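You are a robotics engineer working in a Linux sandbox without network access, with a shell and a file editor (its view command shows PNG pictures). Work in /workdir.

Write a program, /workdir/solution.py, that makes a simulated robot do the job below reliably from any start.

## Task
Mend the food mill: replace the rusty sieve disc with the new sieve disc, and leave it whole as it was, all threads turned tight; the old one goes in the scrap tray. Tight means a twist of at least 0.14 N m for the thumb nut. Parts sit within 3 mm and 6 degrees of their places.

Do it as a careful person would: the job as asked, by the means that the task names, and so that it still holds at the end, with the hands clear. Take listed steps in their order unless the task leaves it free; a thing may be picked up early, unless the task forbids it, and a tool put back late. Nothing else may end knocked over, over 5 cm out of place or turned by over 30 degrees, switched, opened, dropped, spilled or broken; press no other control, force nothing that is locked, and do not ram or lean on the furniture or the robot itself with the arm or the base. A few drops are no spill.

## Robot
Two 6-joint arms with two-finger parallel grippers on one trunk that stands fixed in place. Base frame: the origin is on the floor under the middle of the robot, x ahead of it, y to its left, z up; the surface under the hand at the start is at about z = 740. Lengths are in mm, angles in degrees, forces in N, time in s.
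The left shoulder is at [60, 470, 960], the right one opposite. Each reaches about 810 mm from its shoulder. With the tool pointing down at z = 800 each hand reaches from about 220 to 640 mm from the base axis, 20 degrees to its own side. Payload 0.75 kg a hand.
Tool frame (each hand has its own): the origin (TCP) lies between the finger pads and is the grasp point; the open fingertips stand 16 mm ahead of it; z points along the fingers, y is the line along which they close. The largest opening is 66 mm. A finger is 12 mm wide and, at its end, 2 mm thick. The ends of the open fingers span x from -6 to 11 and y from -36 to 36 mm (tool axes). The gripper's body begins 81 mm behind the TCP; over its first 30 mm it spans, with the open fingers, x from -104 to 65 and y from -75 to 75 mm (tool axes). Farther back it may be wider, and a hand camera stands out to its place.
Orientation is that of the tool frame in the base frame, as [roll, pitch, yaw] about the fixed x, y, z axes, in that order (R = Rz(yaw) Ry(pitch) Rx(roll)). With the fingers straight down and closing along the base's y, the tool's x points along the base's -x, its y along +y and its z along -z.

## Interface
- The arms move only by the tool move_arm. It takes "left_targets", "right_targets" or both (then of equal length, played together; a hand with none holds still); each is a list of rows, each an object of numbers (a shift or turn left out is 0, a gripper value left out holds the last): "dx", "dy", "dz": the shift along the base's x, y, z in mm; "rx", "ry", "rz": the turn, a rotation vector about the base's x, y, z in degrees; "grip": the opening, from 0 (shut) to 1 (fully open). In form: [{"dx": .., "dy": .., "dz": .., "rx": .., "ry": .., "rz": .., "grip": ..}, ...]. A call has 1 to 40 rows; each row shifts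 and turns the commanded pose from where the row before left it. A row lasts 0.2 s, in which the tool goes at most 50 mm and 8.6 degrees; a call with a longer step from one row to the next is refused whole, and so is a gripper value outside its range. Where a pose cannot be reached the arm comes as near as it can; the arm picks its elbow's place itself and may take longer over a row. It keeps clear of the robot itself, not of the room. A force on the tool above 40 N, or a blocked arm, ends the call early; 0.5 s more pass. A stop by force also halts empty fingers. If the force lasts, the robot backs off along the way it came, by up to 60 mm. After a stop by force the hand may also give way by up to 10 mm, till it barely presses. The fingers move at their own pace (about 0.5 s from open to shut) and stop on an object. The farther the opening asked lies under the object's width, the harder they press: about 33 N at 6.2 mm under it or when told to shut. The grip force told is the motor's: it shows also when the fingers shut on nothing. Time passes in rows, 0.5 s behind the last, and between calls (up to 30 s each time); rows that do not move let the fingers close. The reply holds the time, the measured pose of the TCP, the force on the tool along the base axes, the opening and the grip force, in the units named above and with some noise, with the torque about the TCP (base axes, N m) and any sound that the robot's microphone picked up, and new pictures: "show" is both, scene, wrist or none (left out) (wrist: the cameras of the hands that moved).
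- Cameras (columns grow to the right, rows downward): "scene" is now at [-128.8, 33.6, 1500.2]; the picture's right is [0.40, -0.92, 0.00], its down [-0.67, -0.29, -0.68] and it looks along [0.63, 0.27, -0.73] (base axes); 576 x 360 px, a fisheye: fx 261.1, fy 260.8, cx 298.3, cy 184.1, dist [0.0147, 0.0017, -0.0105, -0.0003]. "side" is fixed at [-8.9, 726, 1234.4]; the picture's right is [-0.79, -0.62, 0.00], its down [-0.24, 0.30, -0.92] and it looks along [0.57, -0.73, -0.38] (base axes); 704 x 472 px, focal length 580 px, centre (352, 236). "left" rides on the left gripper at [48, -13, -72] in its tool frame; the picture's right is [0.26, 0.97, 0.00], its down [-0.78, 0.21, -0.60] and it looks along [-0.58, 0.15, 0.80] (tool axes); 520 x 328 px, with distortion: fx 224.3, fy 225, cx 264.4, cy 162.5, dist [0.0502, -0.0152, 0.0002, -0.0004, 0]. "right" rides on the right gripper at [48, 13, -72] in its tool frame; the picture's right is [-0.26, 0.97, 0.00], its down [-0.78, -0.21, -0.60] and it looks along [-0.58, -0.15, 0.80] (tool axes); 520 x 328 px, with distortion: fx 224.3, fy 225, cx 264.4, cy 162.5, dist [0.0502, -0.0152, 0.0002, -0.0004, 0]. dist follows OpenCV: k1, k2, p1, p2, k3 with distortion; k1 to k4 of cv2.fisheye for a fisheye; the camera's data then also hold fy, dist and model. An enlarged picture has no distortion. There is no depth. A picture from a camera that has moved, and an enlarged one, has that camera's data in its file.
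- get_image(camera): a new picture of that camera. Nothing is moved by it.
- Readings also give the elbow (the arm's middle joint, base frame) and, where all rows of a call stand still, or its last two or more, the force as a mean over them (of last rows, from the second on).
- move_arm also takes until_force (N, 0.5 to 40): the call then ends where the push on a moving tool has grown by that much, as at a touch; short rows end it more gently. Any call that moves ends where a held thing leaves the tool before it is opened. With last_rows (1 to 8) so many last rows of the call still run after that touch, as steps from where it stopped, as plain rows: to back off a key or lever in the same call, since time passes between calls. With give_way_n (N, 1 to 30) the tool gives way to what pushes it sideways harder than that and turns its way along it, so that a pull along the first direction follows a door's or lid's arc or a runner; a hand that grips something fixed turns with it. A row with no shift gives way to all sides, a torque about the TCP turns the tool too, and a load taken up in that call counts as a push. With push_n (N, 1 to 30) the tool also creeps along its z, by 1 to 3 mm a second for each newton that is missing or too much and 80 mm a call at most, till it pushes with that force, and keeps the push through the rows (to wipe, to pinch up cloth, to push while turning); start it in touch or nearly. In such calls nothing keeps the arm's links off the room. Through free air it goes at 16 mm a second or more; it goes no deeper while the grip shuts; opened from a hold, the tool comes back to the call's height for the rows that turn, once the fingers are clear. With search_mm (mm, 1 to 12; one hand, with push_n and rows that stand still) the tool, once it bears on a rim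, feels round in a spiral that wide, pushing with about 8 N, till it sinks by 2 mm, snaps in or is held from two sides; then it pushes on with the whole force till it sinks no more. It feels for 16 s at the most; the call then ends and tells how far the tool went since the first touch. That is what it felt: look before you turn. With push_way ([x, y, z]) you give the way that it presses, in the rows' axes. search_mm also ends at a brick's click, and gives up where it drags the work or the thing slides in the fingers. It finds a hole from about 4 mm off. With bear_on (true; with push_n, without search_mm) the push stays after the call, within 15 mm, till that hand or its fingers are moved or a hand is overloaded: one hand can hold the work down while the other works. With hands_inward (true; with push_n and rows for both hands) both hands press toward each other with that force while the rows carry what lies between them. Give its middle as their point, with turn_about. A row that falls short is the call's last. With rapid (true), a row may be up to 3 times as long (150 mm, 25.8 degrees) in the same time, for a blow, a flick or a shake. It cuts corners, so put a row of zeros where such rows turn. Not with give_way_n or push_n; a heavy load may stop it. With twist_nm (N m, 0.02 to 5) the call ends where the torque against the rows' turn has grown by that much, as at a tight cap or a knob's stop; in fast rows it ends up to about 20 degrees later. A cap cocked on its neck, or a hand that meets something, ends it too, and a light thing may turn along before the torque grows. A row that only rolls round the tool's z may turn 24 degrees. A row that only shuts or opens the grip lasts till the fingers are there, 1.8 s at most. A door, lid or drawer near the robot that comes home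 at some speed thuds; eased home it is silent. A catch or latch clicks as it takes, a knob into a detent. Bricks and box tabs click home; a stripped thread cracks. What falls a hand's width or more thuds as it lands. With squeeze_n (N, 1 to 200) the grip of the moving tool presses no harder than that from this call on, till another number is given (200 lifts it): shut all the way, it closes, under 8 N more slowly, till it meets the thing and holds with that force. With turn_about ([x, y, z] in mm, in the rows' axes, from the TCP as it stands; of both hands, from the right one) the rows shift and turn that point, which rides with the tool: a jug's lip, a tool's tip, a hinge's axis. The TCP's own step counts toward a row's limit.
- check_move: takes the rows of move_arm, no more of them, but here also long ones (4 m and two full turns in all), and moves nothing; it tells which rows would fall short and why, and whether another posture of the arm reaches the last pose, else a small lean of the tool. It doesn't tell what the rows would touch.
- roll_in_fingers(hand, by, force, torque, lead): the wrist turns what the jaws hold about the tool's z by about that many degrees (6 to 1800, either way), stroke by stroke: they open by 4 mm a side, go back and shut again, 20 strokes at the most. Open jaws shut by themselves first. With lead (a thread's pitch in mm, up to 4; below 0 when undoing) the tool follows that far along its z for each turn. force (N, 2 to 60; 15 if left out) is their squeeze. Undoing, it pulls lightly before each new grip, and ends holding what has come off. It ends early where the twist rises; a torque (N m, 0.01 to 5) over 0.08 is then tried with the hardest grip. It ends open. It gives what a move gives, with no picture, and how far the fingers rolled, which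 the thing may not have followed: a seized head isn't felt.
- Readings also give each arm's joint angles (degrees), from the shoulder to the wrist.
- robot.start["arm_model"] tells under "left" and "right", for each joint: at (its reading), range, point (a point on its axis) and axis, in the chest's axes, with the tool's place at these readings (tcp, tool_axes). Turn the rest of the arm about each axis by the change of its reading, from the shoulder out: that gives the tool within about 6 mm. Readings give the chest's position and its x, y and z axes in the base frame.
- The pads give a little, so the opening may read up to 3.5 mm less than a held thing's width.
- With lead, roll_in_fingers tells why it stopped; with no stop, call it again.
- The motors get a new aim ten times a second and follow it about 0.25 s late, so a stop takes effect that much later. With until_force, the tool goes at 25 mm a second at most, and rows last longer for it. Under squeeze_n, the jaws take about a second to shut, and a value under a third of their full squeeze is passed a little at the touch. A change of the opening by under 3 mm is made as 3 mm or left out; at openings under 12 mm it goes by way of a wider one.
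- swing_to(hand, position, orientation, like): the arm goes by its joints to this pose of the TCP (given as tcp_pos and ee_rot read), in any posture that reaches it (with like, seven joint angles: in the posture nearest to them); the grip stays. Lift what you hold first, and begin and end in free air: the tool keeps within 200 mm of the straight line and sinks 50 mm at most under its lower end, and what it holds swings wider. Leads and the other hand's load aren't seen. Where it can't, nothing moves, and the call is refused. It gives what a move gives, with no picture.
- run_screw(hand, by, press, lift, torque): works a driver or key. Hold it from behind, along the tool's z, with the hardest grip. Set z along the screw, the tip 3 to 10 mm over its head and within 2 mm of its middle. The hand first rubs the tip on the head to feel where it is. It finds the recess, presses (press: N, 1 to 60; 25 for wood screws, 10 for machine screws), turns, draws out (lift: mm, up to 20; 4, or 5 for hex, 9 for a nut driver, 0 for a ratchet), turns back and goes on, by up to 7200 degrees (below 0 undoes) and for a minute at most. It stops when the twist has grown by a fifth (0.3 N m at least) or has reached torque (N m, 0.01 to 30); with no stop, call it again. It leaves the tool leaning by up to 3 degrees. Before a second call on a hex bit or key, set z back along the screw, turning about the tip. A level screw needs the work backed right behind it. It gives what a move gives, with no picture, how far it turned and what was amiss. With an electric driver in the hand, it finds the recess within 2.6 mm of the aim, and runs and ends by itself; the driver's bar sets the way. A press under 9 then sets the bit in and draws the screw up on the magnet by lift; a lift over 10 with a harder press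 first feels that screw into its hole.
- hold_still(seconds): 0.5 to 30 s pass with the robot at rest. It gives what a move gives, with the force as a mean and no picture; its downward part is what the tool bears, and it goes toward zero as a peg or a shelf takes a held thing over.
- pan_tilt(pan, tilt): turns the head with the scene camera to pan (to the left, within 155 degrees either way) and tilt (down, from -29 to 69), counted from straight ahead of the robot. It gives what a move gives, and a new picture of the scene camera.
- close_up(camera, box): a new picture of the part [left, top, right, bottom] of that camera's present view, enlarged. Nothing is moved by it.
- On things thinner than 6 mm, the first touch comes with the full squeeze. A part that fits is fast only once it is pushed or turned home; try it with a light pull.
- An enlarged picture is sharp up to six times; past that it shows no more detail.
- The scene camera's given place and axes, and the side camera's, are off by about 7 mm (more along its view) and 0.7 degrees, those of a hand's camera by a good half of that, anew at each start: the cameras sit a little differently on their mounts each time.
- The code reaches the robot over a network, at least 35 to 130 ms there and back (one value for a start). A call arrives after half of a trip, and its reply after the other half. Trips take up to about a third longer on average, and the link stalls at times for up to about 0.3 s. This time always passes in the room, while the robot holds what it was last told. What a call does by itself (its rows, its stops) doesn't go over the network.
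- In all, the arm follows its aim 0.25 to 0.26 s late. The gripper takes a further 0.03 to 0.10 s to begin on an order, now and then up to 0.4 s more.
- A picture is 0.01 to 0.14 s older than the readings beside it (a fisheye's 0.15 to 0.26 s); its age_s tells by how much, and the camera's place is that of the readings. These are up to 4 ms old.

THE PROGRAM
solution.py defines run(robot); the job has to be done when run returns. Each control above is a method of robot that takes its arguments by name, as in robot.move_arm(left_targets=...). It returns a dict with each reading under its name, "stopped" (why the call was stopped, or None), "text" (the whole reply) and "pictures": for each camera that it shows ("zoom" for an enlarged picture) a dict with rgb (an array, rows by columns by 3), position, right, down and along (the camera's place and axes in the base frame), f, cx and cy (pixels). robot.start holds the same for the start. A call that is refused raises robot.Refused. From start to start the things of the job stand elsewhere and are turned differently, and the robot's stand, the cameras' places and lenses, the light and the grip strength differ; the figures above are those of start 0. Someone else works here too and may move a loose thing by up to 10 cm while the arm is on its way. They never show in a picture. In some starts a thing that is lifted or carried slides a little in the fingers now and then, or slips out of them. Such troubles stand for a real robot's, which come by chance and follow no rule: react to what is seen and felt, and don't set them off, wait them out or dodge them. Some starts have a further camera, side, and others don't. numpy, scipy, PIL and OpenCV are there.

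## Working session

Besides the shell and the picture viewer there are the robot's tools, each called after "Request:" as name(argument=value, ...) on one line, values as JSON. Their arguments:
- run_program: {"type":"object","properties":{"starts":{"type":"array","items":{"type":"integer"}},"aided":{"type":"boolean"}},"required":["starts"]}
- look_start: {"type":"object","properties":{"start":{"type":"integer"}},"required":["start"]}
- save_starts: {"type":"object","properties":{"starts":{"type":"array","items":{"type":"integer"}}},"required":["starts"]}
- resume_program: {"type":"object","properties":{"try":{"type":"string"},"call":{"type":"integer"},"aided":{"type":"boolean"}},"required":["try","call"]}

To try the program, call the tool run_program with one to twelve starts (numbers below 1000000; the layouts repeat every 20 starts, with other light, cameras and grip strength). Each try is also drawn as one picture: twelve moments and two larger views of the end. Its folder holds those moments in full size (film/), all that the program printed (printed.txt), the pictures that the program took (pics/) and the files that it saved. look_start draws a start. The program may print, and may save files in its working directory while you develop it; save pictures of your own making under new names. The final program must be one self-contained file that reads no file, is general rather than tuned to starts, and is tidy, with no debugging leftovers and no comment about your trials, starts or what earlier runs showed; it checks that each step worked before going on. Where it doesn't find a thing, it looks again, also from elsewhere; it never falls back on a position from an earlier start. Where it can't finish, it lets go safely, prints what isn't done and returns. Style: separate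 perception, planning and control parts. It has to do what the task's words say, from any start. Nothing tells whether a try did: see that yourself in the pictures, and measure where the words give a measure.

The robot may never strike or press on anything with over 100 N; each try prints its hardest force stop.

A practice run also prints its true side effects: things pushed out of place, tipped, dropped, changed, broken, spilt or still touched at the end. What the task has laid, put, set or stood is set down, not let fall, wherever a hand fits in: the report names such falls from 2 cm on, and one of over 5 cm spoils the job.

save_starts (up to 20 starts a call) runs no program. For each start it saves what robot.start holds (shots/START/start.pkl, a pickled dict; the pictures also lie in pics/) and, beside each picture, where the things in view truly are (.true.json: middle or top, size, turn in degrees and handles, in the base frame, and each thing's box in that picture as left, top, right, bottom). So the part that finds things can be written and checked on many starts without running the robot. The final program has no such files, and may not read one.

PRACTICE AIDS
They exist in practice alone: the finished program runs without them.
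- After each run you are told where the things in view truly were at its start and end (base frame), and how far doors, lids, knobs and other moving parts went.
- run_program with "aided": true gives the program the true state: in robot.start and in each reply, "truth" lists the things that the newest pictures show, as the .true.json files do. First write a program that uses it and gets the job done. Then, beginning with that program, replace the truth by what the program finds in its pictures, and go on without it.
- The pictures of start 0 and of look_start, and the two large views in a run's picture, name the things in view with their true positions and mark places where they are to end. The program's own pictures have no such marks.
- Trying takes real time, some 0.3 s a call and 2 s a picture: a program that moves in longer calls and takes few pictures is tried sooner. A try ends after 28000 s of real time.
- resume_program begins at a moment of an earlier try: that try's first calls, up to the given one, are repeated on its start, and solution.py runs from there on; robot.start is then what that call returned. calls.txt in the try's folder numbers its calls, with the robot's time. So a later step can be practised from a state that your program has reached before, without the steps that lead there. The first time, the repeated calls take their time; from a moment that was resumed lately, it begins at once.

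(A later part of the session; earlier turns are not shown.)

```bash
cd /workdir; wc -l src/*.py dev/*.py; cat dev/mk.sh; cat src/a_geom.py src/b_shape.py
```

```text
   246 src/a_geom.py
   239 src/b_shape.py
   222 src/c_view.py
   394 src/d_fit.py
   251 src/e_plan.py
   218 src/f_arm.py
    60 src/g_team.py
   220 src/h_eyes.py
   143 src/i_hand.py
   130 src/j_nut.py
   211 src/k_job.py
    13 src/l_run.py
    49 dev/base0.py
    58 dev/cal0.py
     1 dev/cal_s0.py
    25 dev/dims.py
    19 dev/e1.py
     4 dev/ed.py
    62 dev/exp1.py
    26 dev/exp10.py
    31 dev/exp11.py
    11 dev/exp12.py
    22 dev/exp13.py
    17 dev/exp2.py
    23 dev/exp3.py
    20 dev/exp4.py
    28 dev/exp5.py
    16 dev/exp6.py
    30 dev/exp7.py
    28 dev/exp8.py
    20 dev/exp9.py
    49 dev/fitdims.py
    32 dev/fric.py
    55 dev/hdr.py
    22 dev/kin0.py
    14 dev/layouts.py
    37 dev/load.py
     9 dev/m_dbg.py
    18 dev/m_drift.py
    17 dev/m_drop.py
    22 dev/m_inj.py
     3 dev/m_job.py
    11 dev/m_survey.py
     9 dev/mont.py
    69 dev/peer_fn.py
     8 dev/showv.py
    15 dev/slips.py
   127 dev/spy.py
    19 dev/stiff.py
    14 dev/sv.py
     3 dev/t_a.py
    11 dev/t_cal.py
    20 dev/t_fit.py
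    10 dev/t_nut.py
    13 dev/t_peer0.py
    15 dev/t_peer1.py
    27 dev/t_peer2.py
    25 dev/t_plan.py
    12 dev/t_right.py
    18 dev/t_route.py
    14 dev/t_scan.py
  3555 total
#!/bin/bash
# mk.sh main [resume tuple] [until]
cd /workdir; (cat src/*.py dev/spy.py; echo "RESUME=${2:-None}; UNTIL=${3:-None}"; cat dev/$1.py) > solution.py; python -m py_compile solution.py && python -m pyflakes solution.py 2>/dev/null | head
import itertools

import cv2
import numpy as np
from scipy.spatial import ConvexHull
from scipy.spatial.transform import Rotation

# =============================================================================
# Geometry. Lengths in mm, angles in degrees, poses are 4 x 4 matrices.
# =============================================================================

BENCH = 740.0                       # height of the bench top
UP = np.array([0.0, 0.0, 1.0])


class Trouble(Exception):
    """A step that could not be done."""


class Lost(Trouble):
    """A thing is not where it was last seen."""

    def __init__(self, thing):
        super().__init__(f"the {thing.name} is not where it was")
        self.thing = thing


class Dropped(Lost):
    """A part has left the fingers."""


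class Stuck(Lost):
    """A part does not come off, or does not go on."""


def turn(vector):
    """Rotation matrix of a rotation vector."""
    return cv2.Rodrigues(np.radians(np.asarray(vector, float)))[0]


def turn_of(matrix):
    """Rotation vector of a rotation matrix."""
    return np.degrees(Rotation.from_matrix(matrix).as_rotvec())


def pose(position=(0, 0, 0), rotation=None):
    result = np.eye(4)
    result[:3, 3] = position
    if rotation is not None:
        result[:3, :3] = rotation
    return result


def upright(x, y, z, yaw=0.0):
    return pose((x, y, z), turn((0, 0, yaw)))


def inverse(t):
    return pose(-t[:3, :3].T @ t[:3, 3], t[:3, :3].T)


def carry(t, points):
    """Points moved by a pose."""
    return np.asarray(points, float) @ t[:3, :3].T + t[:3, 3]


def shifted(t, shift):
    return pose(t[:3, 3] + shift, t[:3, :3])


def raised(t, height):
    return shifted(t, height * UP)


def difference(start, end):
    """Shift and rotation vector, in base axes, from one pose to another."""
    return np.r_[end[:3, 3] - start[:3, 3], turn_of(end[:3, :3] @ start[:3, :3].T)]


def displaced(t, step):
    return pose(t[:3, 3] + step[:3], turn(step[3:]) @ t[:3, :3])


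def yaw_of(t):
    return np.degrees(np.arctan2(t[1, 0], t[0, 0]))


def lean_of(t):
    return np.degrees(np.arccos(np.clip(t[2, 2], -1, 1)))


def wrap(angle, period=360.0):
    return (angle + period / 2) % period - period / 2


def heading(azimuth):
    return np.array([np.cos(np.radians(azimuth)), np.sin(np.radians(azimuth)), 0.0])


def azimuth_of(vector):
    return np.degrees(np.arctan2(vector[1], vector[0]))


def unit(vectors):
    return vectors / np.maximum(np.linalg.norm(vectors, axis=-1, keepdims=True), 1e-9)


def hand_axes(azimuth, tilt, roll=0.0):
    """Tool axes with the fingers leaning from straight down toward an azimuth.

    Without roll the hand's camera hangs on the lower side, looking that way.
    """
    return (turn((0, 0, azimuth)) @ turn((0, -tilt, 0)) @ np.diag([-1.0, 1.0, -1.0])
            @ turn((0, 0, roll)))


def picture_pose(picture):
    axes = np.array([picture["right"], picture["down"], picture["along"]], float).T
    return pose(picture["position"], Rotation.from_matrix(axes).as_matrix())


def cross_matrix(v):
    """For rows of vectors, the matrices that take the cross product with them."""
    return np.cross(v[:, None, :], -np.eye(3))


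class Chain:
    """Kinematics of one arm: as the motors read it, and as calibrated."""

    JOINTS = [0, 1, 3, 4, 5, 6]
    # Calibration: joint zeros (6), base shift (3) and tilt (2), camera shift and turn (6).
    SPREAD = np.array([1.5, 1.5, 1.5, 3, 3, 3, 3, 3, 10, 1, 1, 3, 3, 3, 0.3, 0.3, 0.3])

    def __init__(self, start, side):
        model = start["arm_model"][side]
        chest = pose(start["chest position"],
                     Rotation.from_matrix(np.array(start["chest axes"]).T).as_matrix())
        self.at = np.array(model["at"])[self.JOINTS]
        self.limits = np.array(model["range"])[self.JOINTS] + (5, -5)
        self.points = carry(chest, np.array(model["point"])[self.JOINTS])
        self.axes = unit(np.array(model["axis"])[self.JOINTS] @ chest[:3, :3].T)
        axes = Rotation.from_matrix(np.array(model["tool_axes"]).T).as_matrix()
        self.home = chest @ pose(model["tcp"], axes)
        self.shoulder = self.points[1]
        self.errors = np.zeros(len(self.SPREAD))
        self.read_mount = inverse(self.home) @ picture_pose(start["pictures"][side])
        self.camera_bias = np.zeros(3)      # of the pictures' positions against the readings

    def forward(self, q):
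        """Tool pose, joint points and joint axes as the motors read them."""
        t = np.eye(4)
        points, axes = np.empty((6, 3)), np.empty((6, 3))
        for i in range(6):
            points[i] = t[:3, :3] @ self.points[i] + t[:3, 3]
            axes[i] = t[:3, :3] @ self.axes[i]
            r = turn(self.axes[i] * (q[i] - self.at[i]))
            t = t @ pose(self.points[i] - r @ self.points[i], r)
        return t @ self.home, points, axes

    def read_pose(self, q):
        return self.forward(q)[0]

    def jacobian(self, q):
        """The read tool pose, and its shift and turn for a degree of each joint."""
        tool, points, axes = self.forward(q)
        return tool, np.vstack([np.radians(np.cross(axes, tool[:3, 3] - points)).T, axes.T])

    def fused(self, q, read):
        """Joint readings sharpened by the reading of the tool's pose."""
        tool, jacobian = self.jacobian(q)
        weight = np.array([0.1, 0.1, 0.1, 0.07, 0.07, 0.07]) ** -2
        normal = jacobian.T @ (weight[:, None] * jacobian) + np.eye(6) / 0.05 ** 2
        return q + np.linalg.solve(normal, jacobian.T @ (weight * difference(tool, read)))

    def read_joints(self, target, q):
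        """Joint readings near q that go with a read tool pose, or None."""
        q = np.array(q, float)
        for _ in range(25):
            tool, jacobian = self.jacobian(q)
            error = difference(tool, target)
            if np.abs(error).max() < 2e-3:
                return q
            step = np.linalg.solve(jacobian.T @ jacobian + 1e-4 * np.eye(6), jacobian.T @ error)
            q += step * min(1.0, 25 / np.abs(step).max())
        return None

    def base(self, errors):
        tilt = turn((errors[9], errors[10], 0))
        return pose(self.points[0] - tilt @ self.points[0] + errors[6:9], tilt)

    def true_pose(self, q, errors=None):
        errors = self.errors if errors is None else errors
        return self.base(errors) @ self.read_pose(q + errors[:6])

    def true_joints(self, target, q):
        """Joint readings near q at which the tool truly stands at the target, or None."""
        q = self.read_joints(inverse(self.base(self.errors)) @ target, q + self.errors[:6])
        return None if q is None else q - self.errors[:6]

    def mount(self, errors=None):
        """The camera's true pose in the tool frame."""
        errors = self.errors if errors is None else errors
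        return self.read_mount @ pose(errors[11:14], turn(errors[14:17]))

    def true_camera(self, q, read_camera, errors=None):
        """Where the camera truly was for a picture taken at about these joint readings."""
        read_tool = shifted(read_camera, -self.camera_bias) @ inverse(self.read_mount)
        return self.true_pose(q, errors) @ inverse(self.read_pose(q)) @ read_tool @ self.mount(errors)

    def learn_read_mount(self, views):
        """Averages how the pictures' poses sit against the readings."""
        tools = [self.read_pose(view.q) for view in views]
        terms = np.vstack([np.c_[tool[:3, :3], np.eye(3)] for tool in tools])
        gaps = np.concatenate([view.read_pose[:3, 3] - tool[:3, 3] for view, tool in zip(views, tools)])
        offsets = np.linalg.lstsq(terms, gaps, rcond=None)[0]
        axes = Rotation.from_matrix([tool[:3, :3].T @ view.read_pose[:3, :3]
                                     for view, tool in zip(views, tools)]).mean()
        self.read_mount, self.camera_bias = pose(offsets[:3], axes.as_matrix()), offsets[3:]

    def posture(self, target):
        """Elbow-up joint readings for a true tool pose, or None where it is out of reach."""
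        wrist = carry(target, (0, 0, -200)) - self.shoulder
        span = np.linalg.norm(wrist)
        if not 200 < span < 604:
            return None
        bend = 2 * np.degrees(np.arccos(span / 606))
        rise = np.degrees(np.arcsin(wrist[2] / span))
        swing = self.axes[0][2] * azimuth_of(wrist)
        q = np.array([swing, 78.7 - rise - bend / 2, bend + 11.3, 0.0, 45.0, 0.0])
        tool, _, axes = self.forward(q)
        forearm, fingers = axes[3], target[:3, 2]
        if forearm @ (tool[:3, 3] - self.shoulder) < 0:
            forearm = -forearm
        hinge = unit(np.cross(forearm, fingers))
        q[3] = np.degrees(np.arctan2(np.cross(axes[4], hinge) @ axes[3], axes[4] @ hinge))
        q[4] = np.degrees(np.arccos(np.clip(forearm @ fingers, -1, 1)))
        tool, _, axes = self.forward(q)
        q[5] = turn_of(target[:3, :3] @ tool[:3, :3].T) @ axes[5]
        return self.true_joints(target, q)

    def room(self, q):
        """Degrees left to the nearest joint limit or stretched-out posture."""
        if q is None:
            return -1.0
        return min((q - self.limits[:, 0]).min(), (self.limits[:, 1] - q).min(),
                   q[2] - 22, q[4] - 12, 100 - abs(q[3]))


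# =============================================================================
# Shapes: things as sets of convex solids
# =============================================================================

RIM, SHOULDER, TIP = 92.0, 145.5, 162.8     # the bowl's rim; where the spindle's thread begins and ends
TRAY_FLOOR = 4.0
KNOB, KNOB_WIDTH = (57, 0, 28), 21.6        # the crank's knob, in the crank's frame


class Solid:
    """A convex body, with points along its edges. A hollow one is open at the top."""

    def __init__(self, corners, step=3.0, hollow=False):
        hull = ConvexHull(corners)
        self.corners = hull.points[hull.vertices]
        self.planes = np.unique(hull.equations.round(4), axis=0)
        self.hollow = hollow
        normals, self.samples = hull.equations[:, :3], []
        for face, (triangle, neighbours) in enumerate(zip(hull.simplices, hull.neighbors)):
            for k, other in enumerate(neighbours):
                if other > face and normals[face] @ normals[other] < 0.9999:
                    a, b = hull.points[np.delete(triangle, k)]
                    count = int(np.linalg.norm(b - a) / step) + 1
                    self.samples += [[a + (b - a) * (i + 0.5) / count, (b - a) / count,
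                                      normals[face], normals[other]] for i in range(count)]

    def depth(self, points):
        """How far the points lie inside; negative outside."""
        return -(points @ self.planes[:, :3].T + self.planes[:, 3]).max(-1)

    def hides(self, eye, points, margin):
        """Whether the solid, grown by the margin, lies between the eye and each point."""
        near = points @ self.planes[:, :3].T + self.planes[:, 3] - margin
        far = self.planes[:, :3] @ eye + self.planes[:, 3] - margin
        crossing = near / np.where(near == far, 1e-9, near - far)
        enters = np.where(near > 0, np.where(far > 0, 2.0, crossing), 0.0).max(1)
        leaves = np.where((far > 0) & (near <= 0), crossing, 1.0)
        hidden = enters < leaves.min(1)
        if self.hollow:
            hidden &= (enters > 0) | (self.planes[leaves.argmin(1), 2] < 0.99)
        return hidden


def lathe(*profile, at=(0, 0), sides=24, **options):
    """A solid of revolution from (radius, height) pairs."""
    circle = np.array([heading(a) for a in np.arange(sides) * 360 / sides])
    return Solid(np.vstack([circle * r + (*at, z) for r, z in profile]), **options)


def box(xs, ys, zs):
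    return np.array([(x, y, z) for x in xs for y in ys for z in zs], float)


def lattice(low, high, spacing):
    """Points evenly spread through a box."""
    axes = [np.arange(a + (b - a) % spacing / 2, b + 1e-6, spacing) for a, b in zip(low, high)]
    return np.stack(np.meshgrid(*axes, indexing="ij"), -1).reshape(-1, 3)


def hoop(radius, height):
    return np.array([radius * heading(a) + height * UP for a in np.linspace(0, 360, int(1.6 * radius))])


def ring(radius, height, **options):
    """A circle on a flat top, or on the foot, such as the edge of a bore."""
    return lathe((radius, height + (0.02 if height else -0.02)), (0, height), **options)


class Shape:
    """A rigid thing in its own frame.

    Its marks hide nothing, its blanks show no edges, and its lining is further points to keep clear of.
    """

    def __init__(self, *solids, marks=(), blanks=(), lining=()):
        self.solids = (*solids, *blanks)
        samples = np.array([sample for solid in (*solids, *marks) for sample in solid.samples])
        self.points, self.spans, self.normals = samples[:, 0], samples[:, 1], samples[:, 2:]
        self.sharp = (self.normals[:, 0] * self.normals[:, 1]).sum(1) < 0.6
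        self.corners = np.vstack([solid.corners for solid in self.solids])
        self.skin = np.vstack([[sample[0] for solid in self.solids for sample in solid.samples], *lining])

    def layer(self, least, most, spacing=3.0):
        """Points on a lattice that lie between two depths inside; negative depths lie outside."""
        points = lattice(self.corners.min(0) + min(least, 0), self.corners.max(0) - min(least, 0), spacing)
        depths = np.max([solid.depth(points) for solid in self.solids], axis=0)
        return points[(depths > least) & (depths < most)]

    def hides(self, eye, points, margin=-0.1):
        hidden = np.zeros(len(points), bool)
        for solid in self.solids:
            hidden[~hidden] = solid.hides(eye, points[~hidden], margin)
        return hidden

    def edges(self, eye):
        """The edge points that an eye sees: place, outward way across, way along, and length."""
        rays = unit(self.points - eye)
        facing = np.einsum("nij,nj->ni", self.normals, rays) < 0
        seen = (facing[:, 0] != facing[:, 1]) | (facing.all(1) & self.sharp)
        seen[seen] = ~self.hides(eye, self.points[seen])
        across = np.cross(self.spans[seen], rays[seen])
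        across *= np.where((across * self.normals[seen].sum(1)).sum(1) < 0, -1, 1)[:, None]
        return self.points[seen], unit(across), unit(self.spans[seen]), np.linalg.norm(across, axis=1)


class Space:
    """The room that some bodies leave, over the bench."""

    def __init__(self, bodies):
        self.points = np.vstack([np.empty((0, 3))] + [carry(at, shape.skin) for shape, at in bodies])

    def room(self, bodies, most=20.0, floor=BENCH):
        """The least gap round some further bodies, as far as it matters."""
        least = most
        for shape, at in bodies:
            least = min(least, carry(at, shape.corners)[:, 2].min() - floor)
            local = carry(inverse(at), self.points)
            local = local[((local > shape.corners.min(0) - most) & (local < shape.corners.max(0) + most)).all(1)]
            if len(local):
                least = min(least, -max(solid.depth(local).max() for solid in shape.solids))
        return least


def finger(side):
    """One finger, with its tip's inner face in the plane y = 0."""
    return Shape(Solid(np.vstack([box((-2, 9), (0, 2), (16,)), box((-27, 28), (3, 27), (-42,)),
                                  box((-20, 20), (5, 27), (-74,))]) * (1, side, 1)))


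OPEN = 66.0                         # the gripper's largest opening
PAD = np.array([1.0, 0.0, 10.0])    # where the pads take a hub, in the tool frame
FINGERS = {side: finger(side) for side in (-1, 1)}
PALM = Shape(Solid(box((-21, 21), (-75, 75), (-96, -74))),
             Solid(box((-39, 28), (-26, 26), (-132, -85))),
             Solid(np.vstack([box((-118, -40), (-25, 25), (-118, -136)), box((-107,), (-25, 25), (-95,))])),
             Solid(np.vstack([box((21, 65), (-24, 24), (-80, -90)), box((55,), (-24, 24), (-69,))])),
             lathe((42, -132), (42, -225), sides=8))


def hand_at(tool, opening):
    """The shapes and poses of a hand: both fingers, then the palm."""
    return [(shape, tool @ pose((0, side * opening / 2, 0))) for side, shape in FINGERS.items()] + [(PALM, tool)]


def inner_radius(height):
    """The radius of the bowl's inside."""
    return 83.85 - 0.536 * (RIM - height)


def bowl_shape():
    peg = np.vstack([box((89.5, 99), (13.6, 19.5), (92, 100.2)), box((92.5, 96), (15.6, 17.5), (103.3,))])
    handle = np.vstack([box((-193, -111), (-11.2, 11.2), (68, 79)), box((-190, -114), (-8.2, 8.2), (65, 82))])
    return Shape(lathe((4, 30), (4, SHOULDER), sides=16),
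                 lathe((2.8, SHOULDER), (2.8, TIP - 0.9), (2.05, TIP), sides=16),
                 Solid(handle, 5), *[Solid(peg * (x, y, 1), 5) for x in (1, -1) for y in (1, -1)],
                 *[lathe((7.6, 0), (7.6, 7.3), at=88 * heading(a)[:2], sides=12) for a in (90, 210, 330)],
                 marks=[ring(radius, RIM, sides=72, step=9) for radius in (83.85, 88.55)],
                 blanks=[lathe((53, 26), (88.4, RIM), sides=36, step=8, hollow=True),
                         *[Solid(box((88 * x, 102 * x), (-20, 20), (88, RIM))) for x in (1, -1)],
                         *[Solid(box((55, 91), (-3, 3), (4, 30)) @ turn((0, 0, -a)), 8) for a in (90, 210, 330)]],
                 lining=[hoop(inner_radius(height), height) for height in np.arange(RIM, 33, -4)])


def tray_shape():
    def square(half, corner, *heights):
        return np.vstack([box((-half, half), (corner - half, half - corner), heights),
                          box((corner - half, half - corner), (-half, half), heights)])
    return Shape(Solid(np.vstack([square(73, 8, 0), square(75, 8, 25)]), 6, hollow=True),
                 marks=[Solid(square(71, 6, 25, 25.02), 6)])


def leaflet_shape():
    def stand(xs):
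        return np.vstack([box(xs, (-96, 96), (0,)), box(xs, (58,), (265,))])
    return Shape(Solid(stand((-210, 210)), 10), blanks=[Solid(stand((x, x + 20)), 10) for x in range(-190, 190, 40)])


def disc_shape():
    return Shape(lathe((53.1, 0), (53.1, 3.1), sides=48, step=8), lathe((10.1, 3.1), (10.1, 26.3)),
                 marks=[ring(5, 26.3)], lining=[hoop(radius, 3.1) for radius in range(14, 54, 4)])


def paddle_shape():
    blade = np.vstack([box((12.6, 51), (-2, 2), (0.5, 10.1)), box((12.6, 26.5), (-2, 2), (29.2,))])
    return Shape(lathe((9.1, 22.7), (9.1, 87.7)), *[Solid(blade @ turn((0, 0, a))) for a in (0, 120, 240)],
                 marks=[ring(5.1, 87.7)])


def bridge_shape():
    return Shape(lathe((15.95, 0), (15.95, 21.9)),
                 *[Solid(box((14.5 * x, 100.6 * x), (-12.75, 12.75), (0.5, 6)), 5) for x in (1, -1)],
                 marks=[ring(10, 21.9)])


def crank_shape():
    return Shape(lathe((11.8, 0), (11.8, 20.5)), Solid(box((10, 65.5), (-6.6, 6.6), (0.6, 5.1))),
                 lathe((6.5, 5.1), (10.8, 17.2), (10.8, 34), (9.6, 36.8), (7.5, 38), at=KNOB[:2]),
                 marks=[ring(4.8, 20.5), ring(4.8, 0)])


def nut_shape():
    return Shape(lathe((14.95, 5.6), (14.95, 15.7)), lathe((7.6, 0), (8.8, 1.2), (8.8, 5.6)),
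                 marks=[ring(3.7, 15.7), ring(3.7, 0)])


class Thing:
    """Something of the job: what it is like, and where it was last seen.

    Its frame lies on its axis at its foot. It looks the same after a turn by its period (0: any
    turn). A part of the mill has a seat (the height of its foot in the mill), and a hub of some
    width that the pads take at the height of its grip; a fallen one may also be taken at its other
    holds. Its bore begins at some height, and has to get past the steps of the spindle.
    """

    def __init__(self, name, shape, colour, period, seat=0, grip=0, width=0, holds=(), bore=0, rest=0,
                 passes=(TIP, SHOULDER)):
        self.name, self.shape, self.colour, self.period = name, shape, colour, period
        self.seat, self.grip, self.width, self.bore, self.rest = seat, grip, width, bore, rest
        self.gates = [height - seat - bore for height in passes]
        self.height = shape.corners[:, 2].max()
        self.radius = np.linalg.norm(shape.corners[:, :2], axis=1).max()
        self.holds = [(0, 0, grip), *holds]
        self.middle = shape.corners.mean(0)
        self.core = shape.layer(0.5, np.inf, 2.0) if seat else None
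        self.pose = None
        self.missing = False                # it has to be looked for
        self.in_mill = False                # it is on the spindle
        self.astray = False                 # it lies loose in or on the bowl
        self.yaw_in_mill = 0.0

    @property
    def placed(self):
        return self.shape, self.pose

    @property
    def outline(self):
        return carry(self.pose, self.shape.corners)
```

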